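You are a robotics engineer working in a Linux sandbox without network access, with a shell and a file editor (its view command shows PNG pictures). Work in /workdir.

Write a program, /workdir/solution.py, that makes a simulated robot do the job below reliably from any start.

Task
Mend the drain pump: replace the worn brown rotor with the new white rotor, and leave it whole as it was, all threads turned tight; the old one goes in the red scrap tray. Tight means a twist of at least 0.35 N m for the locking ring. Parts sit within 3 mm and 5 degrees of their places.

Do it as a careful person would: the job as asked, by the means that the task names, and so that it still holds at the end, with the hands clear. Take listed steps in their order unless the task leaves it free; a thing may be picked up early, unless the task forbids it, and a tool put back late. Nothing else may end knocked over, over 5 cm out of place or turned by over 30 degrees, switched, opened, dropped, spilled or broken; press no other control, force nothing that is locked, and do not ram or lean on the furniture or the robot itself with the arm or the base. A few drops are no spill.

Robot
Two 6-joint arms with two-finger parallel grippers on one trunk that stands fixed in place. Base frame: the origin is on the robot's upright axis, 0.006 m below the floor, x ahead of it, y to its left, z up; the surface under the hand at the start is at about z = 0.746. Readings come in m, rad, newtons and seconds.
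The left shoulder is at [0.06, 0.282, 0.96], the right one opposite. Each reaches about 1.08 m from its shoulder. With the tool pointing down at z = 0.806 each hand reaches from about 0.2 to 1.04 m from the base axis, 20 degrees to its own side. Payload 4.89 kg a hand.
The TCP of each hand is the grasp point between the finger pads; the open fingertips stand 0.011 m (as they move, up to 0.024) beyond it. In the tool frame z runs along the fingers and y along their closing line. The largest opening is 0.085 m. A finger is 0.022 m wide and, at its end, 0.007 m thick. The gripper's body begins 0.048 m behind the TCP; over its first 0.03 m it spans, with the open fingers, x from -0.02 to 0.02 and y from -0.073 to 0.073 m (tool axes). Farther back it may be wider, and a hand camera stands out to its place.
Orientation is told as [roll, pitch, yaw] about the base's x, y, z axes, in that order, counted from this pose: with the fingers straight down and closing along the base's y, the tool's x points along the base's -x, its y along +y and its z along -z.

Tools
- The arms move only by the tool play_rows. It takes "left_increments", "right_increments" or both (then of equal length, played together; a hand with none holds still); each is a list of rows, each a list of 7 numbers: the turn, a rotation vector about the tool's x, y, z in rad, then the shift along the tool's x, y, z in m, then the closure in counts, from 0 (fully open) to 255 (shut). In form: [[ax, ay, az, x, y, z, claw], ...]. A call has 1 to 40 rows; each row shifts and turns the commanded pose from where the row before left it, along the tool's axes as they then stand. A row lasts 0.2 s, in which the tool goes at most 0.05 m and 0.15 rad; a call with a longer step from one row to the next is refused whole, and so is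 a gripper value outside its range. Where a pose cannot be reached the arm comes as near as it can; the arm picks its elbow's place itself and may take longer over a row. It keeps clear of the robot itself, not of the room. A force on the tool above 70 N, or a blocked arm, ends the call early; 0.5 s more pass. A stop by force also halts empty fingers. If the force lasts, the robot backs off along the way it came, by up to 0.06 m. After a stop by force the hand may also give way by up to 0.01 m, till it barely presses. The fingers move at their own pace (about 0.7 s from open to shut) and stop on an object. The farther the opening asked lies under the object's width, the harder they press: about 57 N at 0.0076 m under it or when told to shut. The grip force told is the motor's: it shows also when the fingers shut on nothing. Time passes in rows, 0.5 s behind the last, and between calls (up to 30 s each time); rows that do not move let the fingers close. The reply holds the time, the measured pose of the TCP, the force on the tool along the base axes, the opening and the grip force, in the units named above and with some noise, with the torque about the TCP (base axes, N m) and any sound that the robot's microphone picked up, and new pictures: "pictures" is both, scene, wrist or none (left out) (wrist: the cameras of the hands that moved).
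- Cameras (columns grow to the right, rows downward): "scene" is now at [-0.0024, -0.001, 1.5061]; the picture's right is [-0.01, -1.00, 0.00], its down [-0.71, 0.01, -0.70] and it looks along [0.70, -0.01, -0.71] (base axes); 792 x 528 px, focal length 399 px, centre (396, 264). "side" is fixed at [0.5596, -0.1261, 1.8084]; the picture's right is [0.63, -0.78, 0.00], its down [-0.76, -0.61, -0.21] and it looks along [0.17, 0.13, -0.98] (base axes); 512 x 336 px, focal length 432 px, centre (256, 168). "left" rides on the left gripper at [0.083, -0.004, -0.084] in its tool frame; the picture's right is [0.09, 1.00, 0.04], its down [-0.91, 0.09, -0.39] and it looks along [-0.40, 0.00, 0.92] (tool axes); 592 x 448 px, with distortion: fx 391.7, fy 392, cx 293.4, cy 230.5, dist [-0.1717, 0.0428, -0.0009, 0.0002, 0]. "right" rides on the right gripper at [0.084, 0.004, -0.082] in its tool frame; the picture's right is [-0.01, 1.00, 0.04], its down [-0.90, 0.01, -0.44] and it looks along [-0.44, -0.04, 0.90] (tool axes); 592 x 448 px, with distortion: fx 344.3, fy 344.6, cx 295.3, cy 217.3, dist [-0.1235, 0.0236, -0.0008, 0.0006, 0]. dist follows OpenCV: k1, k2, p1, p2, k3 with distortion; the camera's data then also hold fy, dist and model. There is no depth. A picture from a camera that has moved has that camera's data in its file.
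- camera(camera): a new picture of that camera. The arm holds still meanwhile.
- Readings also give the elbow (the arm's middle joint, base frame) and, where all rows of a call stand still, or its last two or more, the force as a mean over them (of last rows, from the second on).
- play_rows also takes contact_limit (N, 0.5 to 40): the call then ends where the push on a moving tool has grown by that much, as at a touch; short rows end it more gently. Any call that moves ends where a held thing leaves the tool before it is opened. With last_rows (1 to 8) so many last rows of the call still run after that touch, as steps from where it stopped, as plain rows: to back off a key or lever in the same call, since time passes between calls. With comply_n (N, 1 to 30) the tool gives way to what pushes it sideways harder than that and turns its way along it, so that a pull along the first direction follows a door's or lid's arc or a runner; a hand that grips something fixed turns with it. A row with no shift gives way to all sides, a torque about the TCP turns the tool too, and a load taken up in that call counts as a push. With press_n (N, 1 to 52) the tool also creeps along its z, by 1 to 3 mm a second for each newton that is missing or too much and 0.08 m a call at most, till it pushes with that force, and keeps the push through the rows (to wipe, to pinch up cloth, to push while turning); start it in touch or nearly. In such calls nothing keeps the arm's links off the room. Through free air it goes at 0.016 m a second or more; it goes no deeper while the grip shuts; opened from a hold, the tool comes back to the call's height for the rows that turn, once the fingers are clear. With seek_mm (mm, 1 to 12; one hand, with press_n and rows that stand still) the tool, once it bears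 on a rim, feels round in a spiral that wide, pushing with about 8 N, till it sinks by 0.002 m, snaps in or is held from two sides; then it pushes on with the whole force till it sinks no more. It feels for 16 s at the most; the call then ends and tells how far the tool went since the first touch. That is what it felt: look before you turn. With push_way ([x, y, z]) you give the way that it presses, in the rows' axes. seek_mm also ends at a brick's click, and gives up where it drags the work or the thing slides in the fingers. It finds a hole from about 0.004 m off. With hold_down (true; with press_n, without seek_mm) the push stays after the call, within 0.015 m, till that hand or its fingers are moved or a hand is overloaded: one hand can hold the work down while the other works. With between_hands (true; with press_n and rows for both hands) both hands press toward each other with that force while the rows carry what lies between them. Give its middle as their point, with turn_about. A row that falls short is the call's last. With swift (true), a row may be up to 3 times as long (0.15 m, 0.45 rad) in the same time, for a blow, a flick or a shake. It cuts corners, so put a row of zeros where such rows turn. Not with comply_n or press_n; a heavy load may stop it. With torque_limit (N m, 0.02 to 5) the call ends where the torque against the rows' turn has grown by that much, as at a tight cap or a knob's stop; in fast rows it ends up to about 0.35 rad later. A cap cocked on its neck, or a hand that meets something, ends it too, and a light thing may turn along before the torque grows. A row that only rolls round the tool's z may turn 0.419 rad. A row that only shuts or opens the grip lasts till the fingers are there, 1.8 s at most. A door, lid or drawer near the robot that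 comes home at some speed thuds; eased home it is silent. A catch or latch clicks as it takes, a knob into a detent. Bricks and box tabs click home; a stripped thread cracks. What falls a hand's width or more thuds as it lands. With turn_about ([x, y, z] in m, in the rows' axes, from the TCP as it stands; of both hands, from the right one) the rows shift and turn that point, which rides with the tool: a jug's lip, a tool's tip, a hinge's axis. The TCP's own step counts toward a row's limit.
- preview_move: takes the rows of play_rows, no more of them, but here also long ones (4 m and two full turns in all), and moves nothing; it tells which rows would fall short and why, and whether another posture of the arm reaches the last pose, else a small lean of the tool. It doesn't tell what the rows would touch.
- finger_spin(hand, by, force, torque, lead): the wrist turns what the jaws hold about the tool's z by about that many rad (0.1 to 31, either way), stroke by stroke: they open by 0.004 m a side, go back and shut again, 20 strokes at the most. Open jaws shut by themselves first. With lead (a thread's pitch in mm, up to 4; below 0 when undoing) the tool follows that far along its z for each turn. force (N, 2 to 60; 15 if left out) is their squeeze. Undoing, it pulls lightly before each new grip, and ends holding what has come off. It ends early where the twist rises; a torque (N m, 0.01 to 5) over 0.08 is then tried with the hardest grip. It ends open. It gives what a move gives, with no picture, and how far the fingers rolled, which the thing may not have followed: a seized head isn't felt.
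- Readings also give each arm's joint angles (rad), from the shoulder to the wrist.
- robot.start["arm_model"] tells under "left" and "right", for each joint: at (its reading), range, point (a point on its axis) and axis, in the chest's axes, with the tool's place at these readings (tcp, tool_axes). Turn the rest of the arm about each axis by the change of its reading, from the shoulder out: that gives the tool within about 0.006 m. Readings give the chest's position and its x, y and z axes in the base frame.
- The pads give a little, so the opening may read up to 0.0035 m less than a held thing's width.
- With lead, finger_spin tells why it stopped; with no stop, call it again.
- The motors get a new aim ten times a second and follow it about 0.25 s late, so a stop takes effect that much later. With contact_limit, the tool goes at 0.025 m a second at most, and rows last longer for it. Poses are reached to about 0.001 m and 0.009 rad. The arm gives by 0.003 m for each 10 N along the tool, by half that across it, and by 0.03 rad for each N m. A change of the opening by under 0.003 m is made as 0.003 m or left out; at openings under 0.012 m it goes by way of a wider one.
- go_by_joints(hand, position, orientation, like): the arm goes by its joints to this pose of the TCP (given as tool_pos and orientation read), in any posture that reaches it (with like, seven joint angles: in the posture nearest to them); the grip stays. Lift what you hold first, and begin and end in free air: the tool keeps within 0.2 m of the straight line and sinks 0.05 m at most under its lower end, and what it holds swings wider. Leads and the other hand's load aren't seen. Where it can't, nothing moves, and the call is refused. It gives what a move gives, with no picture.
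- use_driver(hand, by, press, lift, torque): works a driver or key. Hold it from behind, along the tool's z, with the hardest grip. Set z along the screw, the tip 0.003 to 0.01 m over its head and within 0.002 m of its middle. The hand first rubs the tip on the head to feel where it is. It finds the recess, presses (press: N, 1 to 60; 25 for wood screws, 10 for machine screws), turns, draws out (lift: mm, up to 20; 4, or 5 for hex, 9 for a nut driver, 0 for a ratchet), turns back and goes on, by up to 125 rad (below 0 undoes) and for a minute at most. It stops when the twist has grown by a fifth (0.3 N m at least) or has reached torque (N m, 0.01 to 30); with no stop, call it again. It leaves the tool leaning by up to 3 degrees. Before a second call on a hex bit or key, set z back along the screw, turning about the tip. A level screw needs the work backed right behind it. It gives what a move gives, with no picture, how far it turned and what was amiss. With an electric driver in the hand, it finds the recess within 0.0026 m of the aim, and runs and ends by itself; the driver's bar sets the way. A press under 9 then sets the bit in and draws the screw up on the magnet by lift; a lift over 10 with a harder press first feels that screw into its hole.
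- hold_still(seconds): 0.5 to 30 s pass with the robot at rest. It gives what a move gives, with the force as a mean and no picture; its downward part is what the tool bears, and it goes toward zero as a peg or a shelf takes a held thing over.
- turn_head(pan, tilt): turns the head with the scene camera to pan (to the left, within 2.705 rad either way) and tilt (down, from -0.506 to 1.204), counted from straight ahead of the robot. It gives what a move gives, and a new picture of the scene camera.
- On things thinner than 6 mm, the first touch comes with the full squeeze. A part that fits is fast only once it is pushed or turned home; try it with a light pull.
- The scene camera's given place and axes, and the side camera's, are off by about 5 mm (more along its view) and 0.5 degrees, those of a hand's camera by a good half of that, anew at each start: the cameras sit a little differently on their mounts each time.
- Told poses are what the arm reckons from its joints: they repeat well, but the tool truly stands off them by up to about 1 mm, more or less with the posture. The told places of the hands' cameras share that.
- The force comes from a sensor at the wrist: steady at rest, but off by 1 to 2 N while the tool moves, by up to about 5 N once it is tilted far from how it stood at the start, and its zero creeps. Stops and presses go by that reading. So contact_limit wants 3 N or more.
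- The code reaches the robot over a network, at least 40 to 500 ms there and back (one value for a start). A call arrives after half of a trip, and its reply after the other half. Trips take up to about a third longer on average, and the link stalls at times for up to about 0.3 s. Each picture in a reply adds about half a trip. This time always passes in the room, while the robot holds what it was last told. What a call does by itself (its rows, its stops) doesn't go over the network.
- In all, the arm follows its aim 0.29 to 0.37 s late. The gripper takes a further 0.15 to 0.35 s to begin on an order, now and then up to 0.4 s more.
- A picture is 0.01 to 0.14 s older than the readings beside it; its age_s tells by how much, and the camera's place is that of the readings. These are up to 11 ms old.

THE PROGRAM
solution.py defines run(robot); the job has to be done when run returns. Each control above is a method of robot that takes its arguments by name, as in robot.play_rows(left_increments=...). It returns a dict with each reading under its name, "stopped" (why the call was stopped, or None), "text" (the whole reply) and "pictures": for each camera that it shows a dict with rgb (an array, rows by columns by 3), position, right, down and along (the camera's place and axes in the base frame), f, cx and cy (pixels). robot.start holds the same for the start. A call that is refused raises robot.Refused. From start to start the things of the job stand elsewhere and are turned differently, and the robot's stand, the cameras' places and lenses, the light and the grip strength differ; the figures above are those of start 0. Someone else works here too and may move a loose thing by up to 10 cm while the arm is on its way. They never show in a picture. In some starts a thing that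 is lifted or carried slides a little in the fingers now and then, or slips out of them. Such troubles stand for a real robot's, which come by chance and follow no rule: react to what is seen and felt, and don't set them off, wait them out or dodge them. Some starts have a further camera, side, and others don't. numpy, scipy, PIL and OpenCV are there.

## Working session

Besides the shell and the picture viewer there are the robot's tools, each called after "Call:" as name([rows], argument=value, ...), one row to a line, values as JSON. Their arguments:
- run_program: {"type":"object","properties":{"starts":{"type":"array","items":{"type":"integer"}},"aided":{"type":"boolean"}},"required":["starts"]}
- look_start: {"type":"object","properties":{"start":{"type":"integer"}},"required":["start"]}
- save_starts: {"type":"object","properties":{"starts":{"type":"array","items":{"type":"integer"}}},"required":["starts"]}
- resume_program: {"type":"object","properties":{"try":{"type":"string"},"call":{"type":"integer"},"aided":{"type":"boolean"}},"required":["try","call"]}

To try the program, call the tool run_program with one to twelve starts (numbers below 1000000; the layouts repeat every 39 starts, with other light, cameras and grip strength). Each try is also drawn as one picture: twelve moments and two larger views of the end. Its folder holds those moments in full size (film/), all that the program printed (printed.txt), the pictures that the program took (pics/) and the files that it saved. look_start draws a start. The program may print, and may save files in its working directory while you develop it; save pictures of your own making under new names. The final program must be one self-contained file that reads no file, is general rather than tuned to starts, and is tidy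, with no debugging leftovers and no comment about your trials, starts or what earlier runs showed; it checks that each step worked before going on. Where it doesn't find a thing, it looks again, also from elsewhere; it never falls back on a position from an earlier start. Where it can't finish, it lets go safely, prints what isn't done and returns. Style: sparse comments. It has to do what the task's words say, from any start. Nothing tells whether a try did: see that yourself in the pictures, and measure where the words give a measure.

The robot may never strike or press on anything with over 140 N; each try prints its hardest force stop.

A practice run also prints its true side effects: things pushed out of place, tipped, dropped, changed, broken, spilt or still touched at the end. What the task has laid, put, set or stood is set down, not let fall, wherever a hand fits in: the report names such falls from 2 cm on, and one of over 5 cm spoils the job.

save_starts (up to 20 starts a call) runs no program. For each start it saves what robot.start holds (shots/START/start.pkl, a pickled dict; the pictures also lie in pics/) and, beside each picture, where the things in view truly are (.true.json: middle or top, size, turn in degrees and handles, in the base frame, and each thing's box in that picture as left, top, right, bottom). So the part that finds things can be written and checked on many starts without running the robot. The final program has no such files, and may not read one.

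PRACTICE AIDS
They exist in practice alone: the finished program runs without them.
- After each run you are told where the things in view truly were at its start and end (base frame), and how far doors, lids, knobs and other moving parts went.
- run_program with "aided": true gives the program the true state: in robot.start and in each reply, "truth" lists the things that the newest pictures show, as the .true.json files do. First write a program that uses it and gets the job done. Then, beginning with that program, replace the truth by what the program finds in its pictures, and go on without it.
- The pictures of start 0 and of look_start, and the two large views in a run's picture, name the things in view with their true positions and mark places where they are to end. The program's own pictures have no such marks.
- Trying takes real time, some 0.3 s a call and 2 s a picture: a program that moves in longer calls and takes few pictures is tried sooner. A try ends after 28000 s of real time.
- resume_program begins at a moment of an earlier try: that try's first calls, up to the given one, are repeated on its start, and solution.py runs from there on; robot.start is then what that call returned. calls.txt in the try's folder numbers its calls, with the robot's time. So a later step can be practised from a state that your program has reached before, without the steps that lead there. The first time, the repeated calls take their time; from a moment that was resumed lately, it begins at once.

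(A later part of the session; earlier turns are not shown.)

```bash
        """Hold the part over goal. Gives the pose that would put it there."""
        arm = self.arm
        for approach in (self.travel, lambda pose: arm.move(pose, 0.01)):
            self.check_hold()
            pose = self.placing(self.held, arm.axes, arm.width, goal, rise)
            if pose is None:
                raise Hitch(f"the {goal.name} cannot be put in place as it is held")
            approach(raised(pose, rise))
        return pose

    def let_go(self):
        arm = self.arm
        part = self.held.moved(*arm.pose)
        arm.open(arm.width + 0.02)
        self.held = None
        self.bench.parts[part.name] = part
        self.back_off()

    def back_off(self):
        self.arm.slide(-0.045 * self.arm.axes[:, 2], 0.01)

    def set_down(self, goal, rise=0.025):
        arm = self.arm
        pose = self.bring(goal, rise)
        touched = arm.feel((pose[0][2] + 0.006 - arm.position[2]) * UP, 0.004) or arm.feel(-0.026 * UP)
        if not touched or arm.position[2] > pose[0][2] + 0.015:
            arm.slide(0.03 * UP, 0.01)
            raise Hitch(f"the {goal.name} found no footing")
        self.let_go()

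    def resting_poses(self, name, spot):
        """How the part may be laid on this spot: upright first, then with its top toward the arm."""
        inward = unit((self.arm.shoulder - spot) * [1, 1, 0])
        for tilt in resting_tilts(name):
            for axis in sorted(leaning_axes([tilt], 0.7), key=lambda axis: -axis @ inward):
                part = Part(name, spot, axis, self.bench.scale)
                yield part.shifted(spot - np.r_[part.middle[:2], part.lowest])

    def put_aside(self, part):
        """Set the part on the free table, as near to upright as one grasp allows."""
        spot = self.free_spot()
        grasps = list(islice(self.grasps(part, np.pi), 40))
        for goal in self.resting_poses(part.name, spot):
            for grasp in grasps:
                if self.placing(part.seen_from(*grasp.pose), grasp.pose[1], grasp.width, goal, 0.03):
                    self.take(part, grasp)
                    self.lift()
                    self.set_down(goal)
                    return
        raise Hitch(f"the hand cannot get at the {part.name}")

    def fetch(self, part, goal, rise, greatest_slant):
        """Pick the part up so that it can go to goal. If that takes a fresh grip, put it aside."""
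        for grasp in islice(self.grasps(part, greatest_slant), 20):
            if self.placing(part.seen_from(*grasp.pose), grasp.pose[1], grasp.width, goal, rise):
                self.take(part, grasp)
                self.lift()
                return True
        self.put_aside(part)
        return False

    def recover(self):
        """After a hitch: end with an empty hand, clear of the work."""
        arm = self.arm
        if self.held and arm.held_width:
            try:
                self.lift()
                goals = self.resting_poses(self.held.name, self.free_spot())
                goal = next((goal for goal in goals if self.placing(self.held, arm.axes, arm.width, goal, 0.03)), None)
                if goal:
                    self.set_down(goal)
            except Hitch as hitch:
                print(f"While putting the part down: {hitch}.")
        if self.held and arm.held_width:
            arm.held_width = None
            arm.feel((self.bench.height(TABLE_TOP) - arm.position[2]) * UP, 0.003)
            self.let_go()
        if self.held:
            fallen = self.held.moved(*arm.pose)
            self.bench.parts[fallen.name] = fallen.shifted((self.bench.height(BOARD_TOP) - fallen.lowest) * UP)
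            self.held = None
        arm.open(arm.width + 0.015 if arm.claw == SHUT else arm.width)
        if self.room(arm.pose, FULL_OPENING) < 0.02:
            self.back_off()


class Repair(Worker):
    """The steps of the job. Each gives True once it has seen that it is done."""

    def __init__(self, arm, bench):
        super().__init__(arm, bench)
        self.twist = 0.0

    def survey(self):
        """Measure the pump, and with it the kit's size, the camera's mounting and the colours."""
        ring, views = self.bench.seat("ring"), []
        self.bench.parts = {name: self.bench.seat(name) for name in ("ring", "cover")}
        for distance, roll, lean in ((0.34, 0, 0), (0.24, -1.0, 0), (0.2, -2.2, 0), (0.18, -0.6, 0.4),
                                     (0.18, 0.9, 0), (0.18, 2.2, 0), (0.17, 0, 0)):
            views.append(self.look(ring.middle, distance, roll, lean))
            likes = [blueness(view) for view in views]
            places = patches(views[-1:], likes[-1:], ring.middle, 0.1, [ring.middle[2]], 0.06)
            if not places:
                raise Hitch("the locking ring is not in view")
            if len(views) == 1:
                ring = ring.shifted(places[0] - ring.middle)
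            _, ring = align(ring, views, [(like, like) for like in likes])
            self.bench.origin = ring.at(-SEATS["ring"])
            self.bench.parts = {name: self.bench.seat(name) for name in ("ring", "cover")}
        cover, ring = fit([self.bench.seat("cover"), ring], views, 0.01 * np.eye(3), calibrate=True,
                          reaches=(12, 10, 8, 6, 4, 3, 2, 2, 1.5))
        if edge_score(ring, views, [cover]) < FAIR_MATCH:
            raise Hitch("the pump's outline is not clear")
        self.arm.mount = views[0].mount
        bench = self.bench = Bench(np.r_[ring.foot[:2], cover.foot[2]], cover.scale, views)
        bench.parts = {"ring": ring, "cover": cover}
        bench.tray = tray_in(views[0], bench.origin, bench.height(BOARD_TOP))
        self.palette.learn("cover", views, [shown_surface(cover, view, [ring]) for view in views])
        for name, y, level in (("wood", -58, BOARD_TOP), ("table", -110, TABLE_TOP)):
            strip = np.array([bench.point(x, y, level) for x in range(-150, 150, 3)])
            self.palette.learn(name, views, [strip] * len(views))
        self.palette.tints["new rotor"] = self.palette.tints["cover"] + [0.03, -0.05, 0.45]
        self.palette.tints["old rotor"] = self.palette.tints["cover"] + [0.4, -0.36, -0.7]
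        return True

    def find_new_rotor(self):
        self.bench.parts["new rotor"] = self.search("new rotor", self.bench.point(*np.mean(FIXTURES["holder"], 1)))
        return True

    def on_pump(self, part):
        return (np.linalg.norm((part.middle - self.bench.origin)[:2]) < 0.04
                and part.middle[2] > self.bench.height(-25))

    def proud(self, part):
        """How high the part stands over its seat; endless if it is off the axis or askew."""
        offset = part.middle - self.bench.seat(part.name).middle
        return offset[2] if np.linalg.norm(offset[:2]) < 0.003 and part.tilt < 0.06 else np.inf

    def grip_ring(self, ring, roll):
        arm = self.arm
        width, limit = GRIPS["ring"][0]
        width *= ring.scale
        position = ring.at(limit) + finger_length(width) * UP
        self.take(ring, Grasp((position, arm.axes_for(position, -UP, roll)), width, FULL_OPENING, 0))

    def regrip_ring(self, ring, roll):
        arm = self.arm
        width = arm.width
        position = ring.at(GRIPS["ring"][0][1]) + finger_length(width) * UP
        self.held, self.bench.parts["ring"] = None, ring
        arm.open(width + 0.014)
        arm.spin(roll - arm.roll(*arm.pose), 0.4)
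        arm.trim((position, arm.axes_for(position, -UP, arm.roll(*arm.pose))))
        arm.shut(width)
        self.hold(ring)

    def unscrew(self, ring):
        """Turn the ring off its thread, and end holding it."""
        arm, end = self.arm, self.arm.roll_limit
        arm.rest()
        unladen = arm.force[2]
        self.grip_ring(ring, end)
        for _ in range(8):
            before = arm.roll(*arm.pose)
            arm.spin(-0.3, 0.05)
            arm.spin(-end - arm.roll(*arm.pose), 0.3, PITCH)
            ring = ring.shifted(UP * PITCH * (before - arm.roll(*arm.pose)) / (2 * np.pi))
            if ring.foot[2] > self.bench.height(SEATS["ring"] + THREAD_LENGTH) - 0.0003:
                caught = arm.feel(0.004 * UP)
                arm.rest()
                if not caught and arm.force[2] > unladen - 1.5:
                    return
            self.regrip_ring(ring, end)
        raise Hitch("the ring does not come off its thread")

    def remove_ring(self):
        ring = self.locate("ring")
        if not self.on_pump(ring):
            return True
        if self.proud(ring) > (THREAD_LENGTH + 2.5) * ring.scale:
            self.put_aside(ring)
            return False
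        goal = replace(ring, foot=self.free_spot(), axis=UP)
        self.twist = 0.0
        self.unscrew(ring)
        self.lift()
        self.set_down(goal)
        return False

    def remove_cover(self):
        cover = self.locate("cover")
        if not self.on_pump(cover):
            return True
        if self.proud(cover) < 0.002:
            self.bench.origin = np.r_[cover.foot[:2], self.bench.origin[2]]
        self.put_aside(cover)
        return False

    def scrap_old_rotor(self):
        bench = self.bench
        self.locate_tray()
        rotor = self.locate("old rotor")
        if bench.tray.covers(rotor.at(25), -0.012) and rotor.lowest < bench.height(BOARD_TOP) + 0.012:
            return True
        goal = replace(rotor, foot=bench.tray.middle - 0.01 * UP, axis=UP)
        if self.fetch(rotor, goal, 0.045, 0.8):
            self.locate_tray()
            self.set_down(replace(goal, foot=bench.tray.middle - 0.01 * UP), 0.045)
        return False

    def insert(self, part, proud=0.0):
        """Fetch the part and feel it down to its seat, or to so much above it. Ends holding it."""
        arm, goal = self.arm, self.bench.seat(part.name)
        entry = ENTRIES[part.name] * goal.scale
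        if not self.fetch(part, goal, entry + 0.012, 0.45):
            return False
        for _ in range(3):
            pose = self.bring(goal, entry + 0.012)
            arm.trim(raised(pose, entry + 0.012))
            home = pose[0][2] + proud
            arm.feel(-(0.008 + entry - CATCHES[part.name] * goal.scale) * UP, 0.004)
            for _ in range(3):
                arm.feel((home - 0.004 - arm.position[2]) * UP, 0.0015)
                if arm.position[2] < home + 0.002:
                    return True
                arm.seek()
            self.lift()
        raise Hitch(f"the {part.name} does not go into its seat")

    def mount(self, name):
        part = self.locate(name)
        if self.proud(part) < 0.002:
            return True
        if self.insert(part):
            self.let_go()
        return False

    def felt_twist(self):
        readings = []
        for _ in range(4):
            self.arm.rest(1)
            readings.append(self.arm.torque[2])
        return np.mean(readings)

    def screw_down(self, ring):
        """Run the held ring down its thread till it bears, then tighten it by feel."""
        arm, end = self.arm, self.arm.roll_limit
        seat = self.bench.seat("ring").foot[2]
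        for stroke in range(7):
            before = arm.roll(*arm.pose)
            press = {"press_n": 5} if stroke == 0 else {}
            if arm.spin(end - before, 0.15, PITCH, torque_limit=0.25, **press):
                break
            sunk = PITCH * (arm.roll(*arm.pose) - before) / (2 * np.pi)
            ring = ring.shifted(-UP * min(sunk, ring.foot[2] - seat))
            self.regrip_ring(ring, -end)
        else:
            return
        if arm.roll(*arm.pose) > end - 0.8:
            self.regrip_ring(self.held.moved(*arm.pose), 0)
        for _ in range(25):
            arm.spin(0.026, 0.03)
            self.twist = self.felt_twist() if arm.torque[2] > TWIST_NEEDED else arm.torque[2]
            if self.twist > TWIST_AIM:
                return

    def fasten_ring(self):
        ring = self.locate("ring")
        proud, thread = self.proud(ring), THREAD_LENGTH * ring.scale
        if self.twist > 1.3 * TWIST_NEEDED:
            if proud < 0.0015:
                return True
            self.remove_ring()
            return False
        if proud < thread + 0.002:
            self.grip_ring(ring, -self.arm.roll_limit)
            self.screw_down(ring)
            self.let_go()
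        elif self.insert(ring, thread):
            self.let_go()
        return False

    def withdraw(self):
        self.arm.open()
        self.travel(self.waypoint((self.bench.point(0, -170, 0), POINTING_DOWN), self.bench.height(0) + 0.2))
        return True

    def steps(self):
        return [("find the pump", self.survey),
                ("find the new rotor", self.find_new_rotor),
                ("take off the locking ring", self.remove_ring),
                ("take off the cover", self.remove_cover),
                ("put the worn rotor in the scrap tray", self.scrap_old_rotor),
                ("put in the new rotor", lambda: self.mount("new rotor")),
                ("put back the cover", lambda: self.mount("cover")),
                ("screw the locking ring tight", self.fasten_ring),
                ("check the scrap tray", self.scrap_old_rotor),
                ("take the hand clear", self.withdraw)]

    def attempt(self, title, step):
        for _ in range(10):
            try:
                if step():
                    return True
            except (Hitch, self.arm.robot.Refused) as hitch:
                print(f"While trying to {title}: {hitch}.")
                with suppress(Hitch, self.arm.robot.Refused):
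                    self.recover()
        return False


def sight_pump(view):
    """A first idea of the bench from the head camera: a blue ring amid wood."""
    blue, wood = blueness(view), woodness(view)
    ring_height = ROUGH_TABLE_HEIGHT + (SEATS["ring"] + 9 - TABLE_TOP) * 0.001
    middle = view.on_level(view.centre, ring_height)
    for place in patches([view], [blue], middle, 0.9, [ring_height], 0.06):
        below = view.on_level(view.project(place), ROUGH_TABLE_HEIGHT)
        if sample(wood, view.project(level_square(below, 0.01, 10))).mean() > 0.25:
            return Bench(place - 0.007 * UP, 0.001, [view])
    return None


def find_bench(robot, arms):
    bench = sight_pump(View(robot.start["pictures"]["scene"]))
    if bench:
        return bench
    for arm in arms:
        arm.stow()
    for pan in (0.0, -0.5, 0.5, -1.0, 1.0):
        bench = sight_pump(View(robot.turn_head(pan=pan, tilt=0.8)["pictures"]["scene"]))
        if bench:
            return bench
    return None


def run(robot):
    right, left = arms = Arm(robot, "right"), Arm(robot, "left")
    bench = find_bench(robot, arms)
    if bench is None:
        print("Not done: the pump was not found, so nothing was changed.")
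        return
    over_pump = bench.point(0, 0, 95)
    spare = [arm.spare_reach(over_pump, -UP) for arm in arms]
    arm, idle = (right, left) if spare[0] > min(0.03, spare[1]) else (left, right)
    idle.stow()
    repair = Repair(arm, bench)
    steps = repair.steps()
    for index, (title, step) in enumerate(steps):
        if not repair.attempt(title, step):
            with suppress(Hitch, robot.Refused):
                repair.withdraw()
            print("Not done: " + "; ".join(title for title, _ in steps[index:]) + ".")
            return
    print(f"Done: the new rotor is in, the ring is tight ({repair.twist:.2f} N m), the worn rotor is in the tray.")
E
python3 - <<'E'
s=open('/workdir/src/a_vision.py').read()
s=s.replace('from dataclasses import dataclass, replace\n','from contextlib import suppress\nfrom dataclasses import dataclass, replace\nfrom itertools import islice\n')
s=s.replace('SHUT = 255\n','SHUT = 255\nROUGH_TABLE_HEIGHT = 0.746\n')
s=s.replace('''# How high over its seat a part may first meet the pump.
ENTRIES = {"ring": 47, "cover": 13, "old rotor": 47, "new rotor": 47}
''','''# How high over its seat a part is clear of the pump, and from where on it is a close fit.
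ENTRIES = {"ring": 47, "cover": 19, "new rotor": 47}
CATCHES = {"ring": 13, "cover": 7, "new rotor": 29}
''')
open('/workdir/src/a_vision.py','w').write(s)
E
cat > dev/debug.py <<'E'


# ---- debug harness (not part of the final program)
import pickle as _pk, time as _tm
np.set_printoptions(suppress=True, linewidth=200, precision=4)
_S = dict(t=0, truth={}, n=0, calls=0, depth=0)
_TN = {'ring': 'locking ring', 'cover': 'pump cover', 'old rotor': 'worn brown rotor', 'new rotor': 'white rotor'}
def _log(*a): print(f"[{_S['t']:6.1f} c{_S['calls']} v{_S['n']}]" + ' ' * _S['depth'], *a)
class _R:
    def __init__(s, r): s._r = r; s.start = r.start; s.Refused = r.Refused
    def __getattr__(s, k):
        f = getattr(s._r, k)
        def g(**kw):
            r = f(**kw); _S['calls'] += 1; _S['t'] = r.get('t', _S['t'])
            if k == 'camera': _S['truth'] = {t['name']: t for t in r.get('truth', []) if 'centre' in t}; _S['pic'] = r['pictures'][kw['camera']]
            extra = [l for l in r['text'].split('\n') if not l.startswith(('t:', 'left', 'right', 'chest', 'head', 'taken', 'stops so'))]
            if extra: _log('   !', ' | '.join(l.split('; the commanded')[0] for l in extra)[:230])
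            return r
        return g
def _cmp(p):
    t = _S['truth'].get(_TN[p.name])
    s = f"{p.name} mid {p.middle} tilt {np.degrees(p.tilt):.1f}"
    if t: s += f"  ERR {((p.middle - t['centre']) * 1000).round(1)} truetilt {t['tilt']} yaw {t['yaw']}"
    return s
def _wrap(cls, name, after=None, before=None):
    f = getattr(cls, name) if cls else globals()[name]
    def g(*a, **k):
        if before: before(*a, **k)
        r = f(*a, **k)
        if after: after(r, *a, **k)
        return r
    if cls: setattr(cls, name, g)
    else: globals()[name] = g
def _pic(v, arm):
    _S['n'] += 1
    w = _S.get('w')
    st = w and dict(origin=w.bench.origin, scale=w.bench.scale, axes=w.bench.axes, tints=dict(w.palette.tints),
                    parts={n: (p.foot, p.axis) for n, p in w.bench.parts.items()}, held=w.held and (w.held.name, w.held.foot, w.held.axis))
    import inspect
    who = [f.function for f in inspect.stack(0)[1:12] if f.function not in ('g', '<lambda>')]
    pic = dict(_S['pic']); pic['rgb'] = cv2.imencode('.png', np.asarray(pic['rgb']))[1]
    _pk.dump(dict(pic=pic, hand=(*arm.pose, arm.width), mount=arm.mount, truth=_S['truth'], state=st, who=who, call=_S['calls']), open(f"v{_S['n']:03d}.pkl", 'wb'))
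_wrap(Arm, 'picture', _pic)
_wrap(Worker, '__init__', lambda r, s, *a: (_S.update(w=s), _log('arm', s.arm.side, 'rough', s.bench.origin)))
_wrap(None, 'match_score', lambda r, *a: _S.setdefault('sc', []).append(round(float(r), 2)))
def _sc():
    s = _S.pop('sc', []); return f"best {max(s, default=0)} of {len(s)} first {s[:2]}"
_wrap(Repair, 'survey', lambda r, s: _log('survey', _cmp(s.bench.parts['cover']), '|', _cmp(s.bench.parts['ring']), 'k', round(s.bench.scale * 1000, 4), 'mount', (s.arm.mount * 1000).round(1), 'yaw', np.degrees(turn_vector(s.bench.axes)[2]).round(1), {k: v.round(2) for k, v in s.palette.tints.items()}))
_wrap(Worker, 'examine', lambda r, s, n, *a: _log('examine', _cmp(r) if r else n + ' NONE', _sc()))
_wrap(Worker, 'confirm', lambda r, s, p: _log('confirm', _sc()))
_wrap(Worker, 'check_hold', lambda r, s: _log('hold', _cmp(s.held.moved(*s.arm.pose)), 'in hand', (s.held.foot * 1000).round(1), np.degrees(s.held.axis[:2]).round(1), _sc()))
_wrap(Worker, 'take', lambda r, s, p, g: _log('took', p.name, 'slant', round(np.degrees(g.slant)), 'tilt', round(np.degrees(angle_between(g.pose[1][:, 2], -UP))), 'roll', round(s.arm.roll(*g.pose), 2), 'w', s.arm.width, round(g.width, 4), 'in hand', (s.held.foot * 1000).round(1), 'F', s.arm.force))
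_wrap(Worker, 'let_go', None, lambda s: _log('let go', s.held.name, s.held.moved(*s.arm.pose).foot, 'F', s.arm.force))
_wrap(Worker, 'free_spot', lambda r, s: _log('spot', r, 'local', (r - s.bench.origin) @ s.bench.axes))
_wrap(Worker, 'locate_tray', lambda r, s: _log('tray', s.bench.tray.middle, s.bench.tray.half * 2, _S['truth'].get('red scrap tray', {}).get('centre')))
_wrap(Arm, 'feel', lambda r, s, *a: _log('feel', r, (a[0] * 1000).round(1)[2], s.position, 'F', s.force))
_wrap(Arm, 'seek', lambda r, s: _log('seek', s.position, 'F', s.force))
_wrap(Arm, 'spin', lambda r, s, a, *b, **k: _log('spin', round(a, 2), 'roll', round(s.roll(*s.pose), 3), s.position, 'F', s.force, 'T', s.torque, s.width))
_wrap(Repair, 'felt_twist', lambda r, s, *a: _log('twist', round(r, 2)))
_wrap(Repair, 'attempt', None, lambda s, t, *a: _log('==', t, 'cpu', round(_tm.process_time(), 1)))
_run = run
def run(robot):
    _run(_R(robot))
E
cat > dev/build.sh <<'E'
#!/bin/bash
cd /workdir; cat src/a_vision.py src/b_find.py src/c_arm.py src/d_job.py > dev/sol.py
cat dev/sol.py "$@" > solution.py; python3 -c "import ast;ast.parse(open('/workdir/solution.py').read())"
E
chmod +x dev/build.sh; dev/build.sh dev/debug.py
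sed -i 's/from a_vision import \*/from sol import */' dev/vt.py
cat > tmp/t2.py <<'E'
import sys; sys.path.insert(0,'dev')
from vt import *
import glob, os
class Rb: pass
for s in sorted(map(int,os.listdir('shots'))):
    d=pickle.load(open(f'shots/{s}/start.pkl','rb')); th={}
    for f in glob.glob(f'shots/{s}/pics/*.true.json'):
        for t in json.load(open(f))['things']:
            if 'centre' in t: th[t['name']]=t
    c=th['pump cover']; o=np.array([*c['centre'][:2],c['foot_top_z'][0]])
    b=sight_pump(View(d['pictures']['scene']))
    r=Rb(); r.start=d; A=[Arm(r,x) for x in ('right','left')]
    if s==0: print({k:v for k,v in A[0].__dict__.items() if k in('hand_length','wrist_length','wrist_aside','length')},A[1].wrist_aside,A[0].roll(*A[0].pose),A[1].roll(*A[1].pose))
    print(s, b and (((b.origin-o)*1000).round(),round(np.degrees(turn_vector(b.axes)[2])-c['yaw'])),[round(a.spare_reach(o+[0,0,.095],-UP)*1000) for a in A] if s<39 else '',end='; ')
E
python3 tmp/t2.py | sed 's/array//g'
```

```text
{'hand_length': np.float64(0.24219999999999997), 'wrist_length': np.float64(0.09977399460781353), 'wrist_aside': np.float64(0.13369739999999997), 'length': np.float64(0.817085885186706)} -0.13404092999999997 -0.14409430875723364 -0.0012998053465204538
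0 (([-14.,   0.,  -6.]), 0) [101, 60]; 1 (([-26.,   3.,   5.]), -2) [17, -1]; 2 (([-42.,  13.,   7.]), 5) [53, 30]; 3 (([-33.,  -4.,  12.]), -1) [65, 45]; 4 (([-16.,   0.,  -3.]), -1) [72, -28]; 5 (([-49.,   2.,   9.]), -1) [130, 6]; 6 (([-20.,   7.,   8.]), 0) [17, 58]; 7 (([-16.,  -2.,   3.]), 0) [52, 82]; 8 (([-26.,  -2.,   4.]), -2) [106, -28]; 9 (([-33.,  -2.,  13.]), -3) [79, 67]; 10 (([-42.,   8.,  14.]), 5) [167, 44]; 11 (([-24.,   5.,  12.]), 0) [61, -21]; 12 (([-7., -4.,  7.]), 0) [22, 17]; 13 (([-26.,   2.,  12.]), 0) [35, -7]; 14 (([-22.,   1.,   8.]), -2) [143, -29]; 15 (([-10.,  -3.,  10.]), -4) [42, 40]; 16 (([-46.,   2.,  10.]), 3) [68, 116]; 17 (([-47., -12.,  12.]), 1) [66, 72]; 18 (([-17.,   4.,   1.]), 0) [127, 44]; 19 (([-30., -17.,  10.]), -4) [-8, 100]; 20 (([-23.,  -4.,   6.]), 1) [68, 22]; 21 (([-26.,   4.,  16.]), 8) [256, 254]; 22 (([-35.,   9.,   4.]), 4) [80, -66]; 23 (([-41.,   1.,  12.]), -2) [91, 43]; 24 (([-47.,   6.,  18.]), 2) [75, -55]; 25 (([-42.,  -1.,  11.]), -1) [71, 7]; 26 (([-17.,   2.,   0.]), 0) [39, 3]; 27 (([-37., -15.,   2.]), -2) [63, 9]; 28 (([-21.,   1.,   6.]), -2) [63, 61]; 29 (([-33.,  -3.,  10.]), 5) [165, 218]; 30 (([-28.,   9.,   9.]), 5) [47, 66]; 31 (([-31.,  -6.,   0.]), 0) [64, -17]; 32 (([-13.,  -2.,   4.]), -4) [25, 98]; 33 (([-34.,  -2.,   1.]), -1) [43, -38]; 34 (([-19.,  -2.,  -3.]), -3) [138, 29]; 35 (([-25.,  -2.,   6.]), -1) [55, 79]; 36 (([-27.,  -2.,  -5.]), -3) [217, -128]; 37 (([-24.,   3.,   6.]), -2) [77, 60]; 38 (([-34.,   6.,   2.]), -2) [105, 12]; 39 (([-16.,  -3.,  -6.]), 0) ; 40 (([-16., -10.,   5.]), -2) ; 41 (([-43.,  -5.,   7.]), 4) ; 42 (([-38.,  -4.,  12.]), -3) ; 48 (([-35.,   5.,  13.]), 0) ; 57 (([-41.,  15.,   1.]), -1) ; 58 (([-36.,   5.,  10.]), 2) ; 96 (([-1., -5.,  1.]), -2) ; 135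 (([-37.,  -2.,   1.]), -2) ; 1000 (([-35.,   5.,  11.]), -2) ; 2001 (([-40., -13.,   7.]), -2) ; 30002 (([-39.,  -7.,  12.]), -2) ; 123456 (([-32.,   7.,  16.]), 4) ; 400003 (([-44.,  -0.,  10.]), 2) ; 500004 (([-47.,  -0.,  18.]), 1) ; 600005 (([-39., -12.,  10.]), 3) ; 654321 (([-17.,   4.,   1.]), -2) ; 700006 (([-3.,  5., -3.]), -2) ; 800007 None ; 900008 (([-29.,   3.,   9.]), 0) ; 999999 (([-3.,  8., -6.]), 1) ; 
```

```bash
cd /workdir && wc -l src/*.py dev/*.py && cat src/a_vision.py
```

```text
   324 src/a_vision.py
   230 src/b_find.py
   168 src/c_arm.py
   628 src/d_job.py
    63 dev/debug.py
    67 dev/lib0.py
    16 dev/mont.py
  1350 dev/sol.py
    28 dev/vt.py
  2874 total
"""Replace the rotor of the drain pump.

One arm does the job. Ring, cover and rotors are bodies of revolution; they are found by
fitting their outlines to the hand camera's pictures, and they are seated by touch.
"""
from contextlib import suppress
from dataclasses import dataclass, replace
from itertools import islice

import cv2
import numpy as np
from scipy.spatial.transform import Rotation

UP = np.array([0.0, 0.0, 1.0])
POINTING_DOWN = np.diag([-1.0, 1.0, -1.0])
FULL_OPENING = 0.085
SHUT = 255
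ROUGH_TABLE_HEIGHT = 0.746

# Shapes as stacked tubes (inner radius, outer radius, bottom, top). These and the lengths
# below are in the kit's own unit, about a millimetre, which is measured on the spot.
SHAPES = {
    "ring": np.array([[25.6, 28.9, 0, 12.2], [19.4, 28.9, 12.2, 17.2]]),
    "cover": np.array([[17, 19.9, 0, 6], [10, 25, 6, 10.1], [10, 18.6, 10.1, 15.2],
                       [10, 12.8, 15.2, 39.5], [10, 13.4, 39.5, 42.5], [10, 12.8, 42.5, 44.5]]),
    "new rotor": np.array([[0, 9.6, 0, 28.3], [0, 16.7, 28.3, 31.3], [0, 7.05, 31.3, 58.7]]),
    "housing": np.array([[10.5, 24.6, -45, -13], [20.4, 24.6, -13, 6]]),
}
SHAPES["old rotor"] = SHAPES["new rotor"]
# Heights count from the foot of the seated cover.
SEATS = {"ring": -2.0, "cover": 0.0, "old rotor": -40.5, "new rotor": -40.5}
BOARD_TOP, TABLE_TOP = -70.8, -83.0
# Spans along the board, across it and upward.
FIXTURES = {
    "board": ((-233, 233), (-71, 152), (-100, BOARD_TOP)),
    "cradle": ((-46, 46), (-42, 80), (-100, -49)),
    "coil": ((-29, 29), (28, 67), (-100, -34)),
    "outlet": ((0, 54), (-9, 9), (-25, -5)),
    "holder": ((124, 168), (-26, 18), (-100, -51)),
}
# Grips from the top and from the foot: the part's width there, and how far the fingers may go.
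GRIPS = {"ring": ((58, 2.5), (58, 14.7)), "cover": ((26, 20), (50, 16)),
         "old rotor": ((14, 46.5), (19, 22)), "new rotor": ((14, 46.5), (19, 22))}
# How high over its seat a part is clear of the pump, and from where on it is a close fit.
ENTRIES = {"ring": 47, "cover": 19, "new rotor": 47}
CATCHES = {"ring": 13, "cover": 7, "new rotor": 29}
PITCH, THREAD_LENGTH = 0.002, 6.0
TWIST_NEEDED, TWIST_AIM = 0.35, 0.6
CLEAR_MATCH, FAIR_MATCH = 0.5, 0.35


def unit(v):
    return np.asarray(v, float) / np.linalg.norm(v, axis=-1, keepdims=True)


def turn(vector):
    return Rotation.from_rotvec(vector).as_matrix()


def turn_vector(matrix):
    return Rotation.from_matrix(matrix).as_rotvec()


def wrap(angle):
    return (angle + np.pi) % (2 * np.pi) - np.pi


def angle_between(a, b):
    return np.arccos(np.clip(a @ b, -1, 1))


def across(axis):
    first = unit(np.cross([0, 1, 0] if abs(axis[2]) > 0.7 else UP, axis))
    return first, np.cross(axis, first)


def finger_length(width):
    """How far the fingertips stand beyond the TCP at this opening."""
    return np.sqrt(0.0575 ** 2 - (width / 2 - 0.0055) ** 2) - 0.033


@dataclass(frozen=True, eq=False)
class Part:
    name: str
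    foot: np.ndarray
    axis: np.ndarray
    scale: float

    @property
    def tubes(self):
        return SHAPES[self.name] * self.scale

    @property
    def length(self):
        return self.tubes[-1, 3]

    @property
    def radius(self):
        return self.tubes[:, 1].max()

    @property
    def middle(self):
        return self.foot + self.axis * self.length / 2

    @property
    def tilt(self):
        return angle_between(self.axis, UP)

    @property
    def lowest(self):
        ends = self.tubes[:, 2:] * self.axis[2] - self.tubes[:, 1:2] * np.sin(self.tilt)
        return self.foot[2] + ends.min()

    def at(self, height):
        return self.foot + self.axis * height * self.scale

    def shifted(self, shift):
        return replace(self, foot=self.foot + shift)

    def moved(self, position, axes):
        return replace(self, foot=position + axes @ self.foot, axis=axes @ self.axis)

    def seen_from(self, position, axes):
        return self.moved(-axes.T @ position, axes.T)

    def cylindrical(self, points):
        offset = points - self.foot
        z = offset @ self.axis
        return np.sqrt(np.maximum(np.einsum("...i,...i", offset, offset) - z ** 2, 0)), z

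    def distance(self, points):
        r, z = self.cylindrical(points)
        _, outer, bottom, top = self.tubes.T[:, :, None]
        beyond = np.array([r - outer, np.maximum(bottom - z, z - top)])
        return (np.linalg.norm(np.maximum(beyond, 0), axis=0) + np.minimum(beyond.max(0), 0)).min(0)

    def contains(self, points, margin=0.0):
        r, z = self.cylindrical(points)
        inside = np.zeros(z.shape, bool)
        for inner, outer, bottom, top in self.tubes:
            inside |= ((r >= inner - margin) & (r < outer + margin)
                       & (z > bottom - margin) & (z < top + margin))
        return inside

    def outline(self, eye, spacing):
        """Points on the rims and on the flanks as seen from eye, with their tangents."""
        offset = eye - self.foot
        offset = offset - (offset @ self.axis) * self.axis + 1e-9
        front = unit(offset)
        side = np.cross(self.axis, front)
        points, tangents = [], []
        rims = [(r, z, wall) for tube in self.tubes for wall, r in enumerate(tube[:2]) if r
                for z in tube[2:]]
        for r, z, _ in (rim for rim in rims if rims.count(rim) == 1):
            t = np.linspace(0, 2 * np.pi, int(2 * np.pi * r / spacing), endpoint=False)[:, None]
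            points.append(z * self.axis + r * (np.cos(t) * front + np.sin(t) * side))
            tangents.append(np.cos(t) * side - np.sin(t) * front)
        for _, r, bottom, top in self.tubes:
            near = r / np.linalg.norm(offset)
            z = np.arange(bottom + spacing / 2, top, spacing)[:, None]
            for sign in (-1, 1) if near < 0.9 else ():
                points.append(z * self.axis + r * (near * front + sign * np.sqrt(1 - near ** 2) * side))
                tangents.append(np.tile(self.axis, (len(z), 1)))
        return self.foot + np.vstack(points), np.vstack(tangents)


class View:
    """A picture with its camera. hand is the tool's (position, axes, opening), if it rides on one."""

    def __init__(self, picture, hand=None, mount=np.zeros(6)):
        self.rgb = cv2.GaussianBlur(np.asarray(picture["rgb"], np.float32), (0, 0), 0.7)
        self.focal = np.array([picture["f"], picture.get("fy", picture["f"])], float)
        self.centre = np.array([picture["cx"], picture["cy"]]) - 0.5
        self.dist = np.array(picture.get("dist", np.zeros(5)), float)
        self.told_eye = np.array(picture["position"], float)
        self.told_axes = np.array([picture[k] for k in ("right", "down", "along")], float).T
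        self.remount(mount)
        self.clear = np.ones(self.rgb.shape[:2], np.float32)
        if hand:
            self.mask_fingers(*hand)
        logs = np.log(self.rgb + 6)
        self.tint = np.dstack([logs[..., 0] - logs[..., 1], logs[..., 2] - logs[..., 1],
                               np.log(self.rgb.mean(2) + 6)])
        tone = np.sqrt((self.rgb + 6) / (self.rgb.mean() + 6))
        self.slopes = [cv2.Scharr(tone, cv2.CV_32F, *order) / 32 for order in ((1, 0), (0, 1))]
        self.grain = max(np.median(np.linalg.norm(self.slopes[0], axis=2)), 0.003)

    def remount(self, mount):
        self.mount = mount
        self.eye = self.told_eye + self.told_axes @ mount[:3]
        self.axes = self.told_axes @ turn(mount[3:])

    def mask_fingers(self, position, axes, width):
        tip, half = finger_length(width), width / 2
        blocks = [(0.012, half - 0.0005, half + 0.009, tip - 0.04, tip + 0.001),
                  (0.014, half + 0.005, half + 0.018, tip - 0.045, tip - 0.005),
                  (0.02, half - 0.002, 0.078, -0.07, tip - 0.038),
                  (0.03, -0.01, 0.078, -0.07, -0.048)]
        for sign in (-1, 1):
            for x, y0, y1, z0, z1 in blocks:
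                corners = np.array([(a, sign * b, c) for a in (-x, x) for b in (y0, y1) for c in (z0, z1)])
                pixels = self.project(position + corners @ axes.T).round().astype(np.int32)
                cv2.fillConvexPoly(self.clear, cv2.convexHull(pixels), 0)

    def project(self, points):
        seen = (points - self.eye) @ self.axes
        depth = np.maximum(seen[..., 2], 0.01)
        x, y = np.clip(seen[..., 0] / depth, -2, 2), np.clip(seen[..., 1] / depth, -2, 2)
        k1, k2, p1, p2, k3 = self.dist
        rr = np.minimum(x * x + y * y, 2.5)
        radial = 1 + rr * (k1 + rr * (k2 + rr * k3))
        bent = np.stack([x * radial + 2 * p1 * x * y + p2 * (rr + 2 * x * x),
                         y * radial + 2 * p2 * x * y + p1 * (rr + 2 * y * y)], -1)
        return bent * self.focal + self.centre

    def on_level(self, pixels, height):
        flat = ((np.asarray(pixels, float) - self.centre) / self.focal).reshape(-1, 1, 2)
        flat = cv2.undistortPointsIter(flat, np.eye(3), self.dist, None, None, (3, 30, 1e-9))[:, 0]
        rays = np.c_[flat, np.ones(len(flat))] @ self.axes.T
        points = self.eye + rays * (height - self.eye[2]) / np.minimum(rays[:, 2:], -1e-3)
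        return points.reshape(np.shape(pixels)[:-1] + (3,))

    def pixel_size(self, point):
        return np.linalg.norm(point - self.eye) / self.focal[0]

    def hidden(self, points, parts):
        steps = np.r_[np.geomspace(0.0006, 0.008, 9), np.arange(0.01, 0.085, 0.002)]
        way = points[:, None] + unit(self.eye - points)[:, None] * steps[:, None]
        behind = sample(self.clear, self.project(points)) < 0.99
        for part in parts:
            behind |= part.contains(way, -0.0001).any(1)
        return behind

    def edges(self, part, others=(), spacing=4.0):
        """The visible points of the part's outline, and their normals in the picture."""
        points, tangents = part.outline(self.eye, spacing * self.pixel_size(part.middle))
        shown = ~self.hidden(points, [part, *others])
        points, tangents = points[shown], tangents[shown]
        along = unit(self.project(points + 1e-4 * tangents) - self.project(points) + 1e-12)
        return points, along[:, ::-1] * [1, -1]

    def contrast(self, pixels, normals):
        """How strong an edge with this normal is at these pixels, in multiples of the grain."""
        dx, dy = (sample(slope, pixels) for slope in self.slopes)
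        nx, ny = normals[..., :1], normals[..., 1:]
        over = np.linalg.norm(dx * nx + dy * ny, axis=-1)
        along = np.linalg.norm(dy * nx - dx * ny, axis=-1)
        return np.maximum(over - along, 0) / self.grain

    def nearest_edges(self, points, normals, reach):
        """For each outline point: where its edge lies in the picture, and how sure that is."""
        pixels = self.project(points)
        steps = np.arange(-reach - 1, reach + 1.1, 0.5)
        strength = self.contrast(pixels[:, None] + normals[:, None] * steps[:, None], normals[:, None])
        before, here, after = strength[:, :-4], strength[:, 2:-2], strength[:, 4:]
        peak = (here > before) & (here > after) & (here >= strength[:, 1:-3]) & (here >= strength[:, 3:-1])
        sure = peak * here ** 2 / (here ** 2 + 25)
        best = np.arange(len(points)), (sure * np.exp(-(steps[2:-2] / reach) ** 2)).argmax(1)
        bend = np.maximum(2 * here[best] - before[best] - after[best], 1e-6)
        offset = steps[2:-2][best[1]] + np.clip((after[best] - before[best]) / bend / 2, -0.5, 0.5)
        return pixels + normals * offset[:, None], sure[best]


def sample(image, pixels):
    flat = np.asarray(pixels, np.float32).reshape(-1, 2)
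    padded = np.zeros((len(flat) // 256 + 1, 256, 2), np.float32)
    padded.reshape(-1, 2)[:len(flat)] = flat
    values = cv2.remap(image, padded, None, cv2.INTER_LINEAR)
    return values.reshape((-1,) + image.shape[2:])[:len(flat)].reshape(pixels.shape[:-1] + image.shape[2:])


def fit(parts, views, shifts, turns=(), others=(), calibrate=False, reaches=(6, 4, 3, 2, 2, 1.5)):
    """Move the parts till their outlines lie on the pictures' edges.

    shifts and turns are the ways in which each part may move, each as long as its likely size.
    With calibrate, the kit's unit and the camera's place on its mount are fitted as well.
    """
    ways = np.array([[*s, 0, 0, 0] for s in shifts] + [[0, 0, 0, *t] for t in turns], float)
    mount = views[0].mount
    values = np.zeros(len(parts) * len(ways) + 7 * calibrate)

    def posed(values):
        grow = 1 + 0.05 * values[-1] if calibrate else 1.0
        for view in views if calibrate else ():
            view.remount(mount + values[-7:-1] * [0.003, 0.003, 0.004, 0.006, 0.006, 0.006])
        moved = []
        for part, own in zip(parts, values[:len(parts) * len(ways)].reshape(len(parts), -1) @ ways):
            matrix = grow * turn(own[3:])
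            foot = part.middle + own[:3] + matrix @ (part.foot - part.middle)
            moved.append((Part(part.name, foot, unit(matrix @ part.axis), part.scale * grow), matrix))
        return moved

    def misses(values, matches):
        moved = posed(values)
        return np.concatenate([
            ((view.project(moved[i][0].foot + own @ moved[i][1].T) - found) * normals).sum(1)
            for view, i, own, normals, found, _ in matches])

    for reach in reaches:
        moved, matches = posed(values), []
        for view in views:
            for i, (part, matrix) in enumerate(moved):
                points, normals = view.edges(part, [p for p, _ in moved if p is not part] + list(others))
                own = (points - part.foot) @ np.linalg.inv(matrix).T
                matches.append((view, i, own, normals, *view.nearest_edges(points, normals, reach)))
        sure = np.concatenate([match[-1] for match in matches])
        miss = misses(values, matches)
        slopes = np.array([misses(values + d, matches) - miss for d in 1e-3 * np.eye(len(values))]) / 1e-3
        step = np.zeros(len(values))
        for _ in range(5):
            weighted = slopes * sure / (1 + ((miss + step @ slopes) * 3 / reach) ** 2) / reach ** 2
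            step = -np.linalg.solve(weighted @ slopes.T + np.eye(len(values)), weighted @ miss + values)
        values = values + step
    return [part for part, _ in posed(values)]


def edge_score(part, views, others=()):
    """The share of the part's visible outline that the pictures bear out."""
    scores = []
    for view in views:
        points, normals = view.edges(part, others)
        found, sure = view.nearest_edges(points, normals, 1.5)
        scores.extend(sure * np.exp(-((found - view.project(points)) ** 2).sum(1) / 2))
    return sum(scores) / max(len(scores), 25 * len(views))
```

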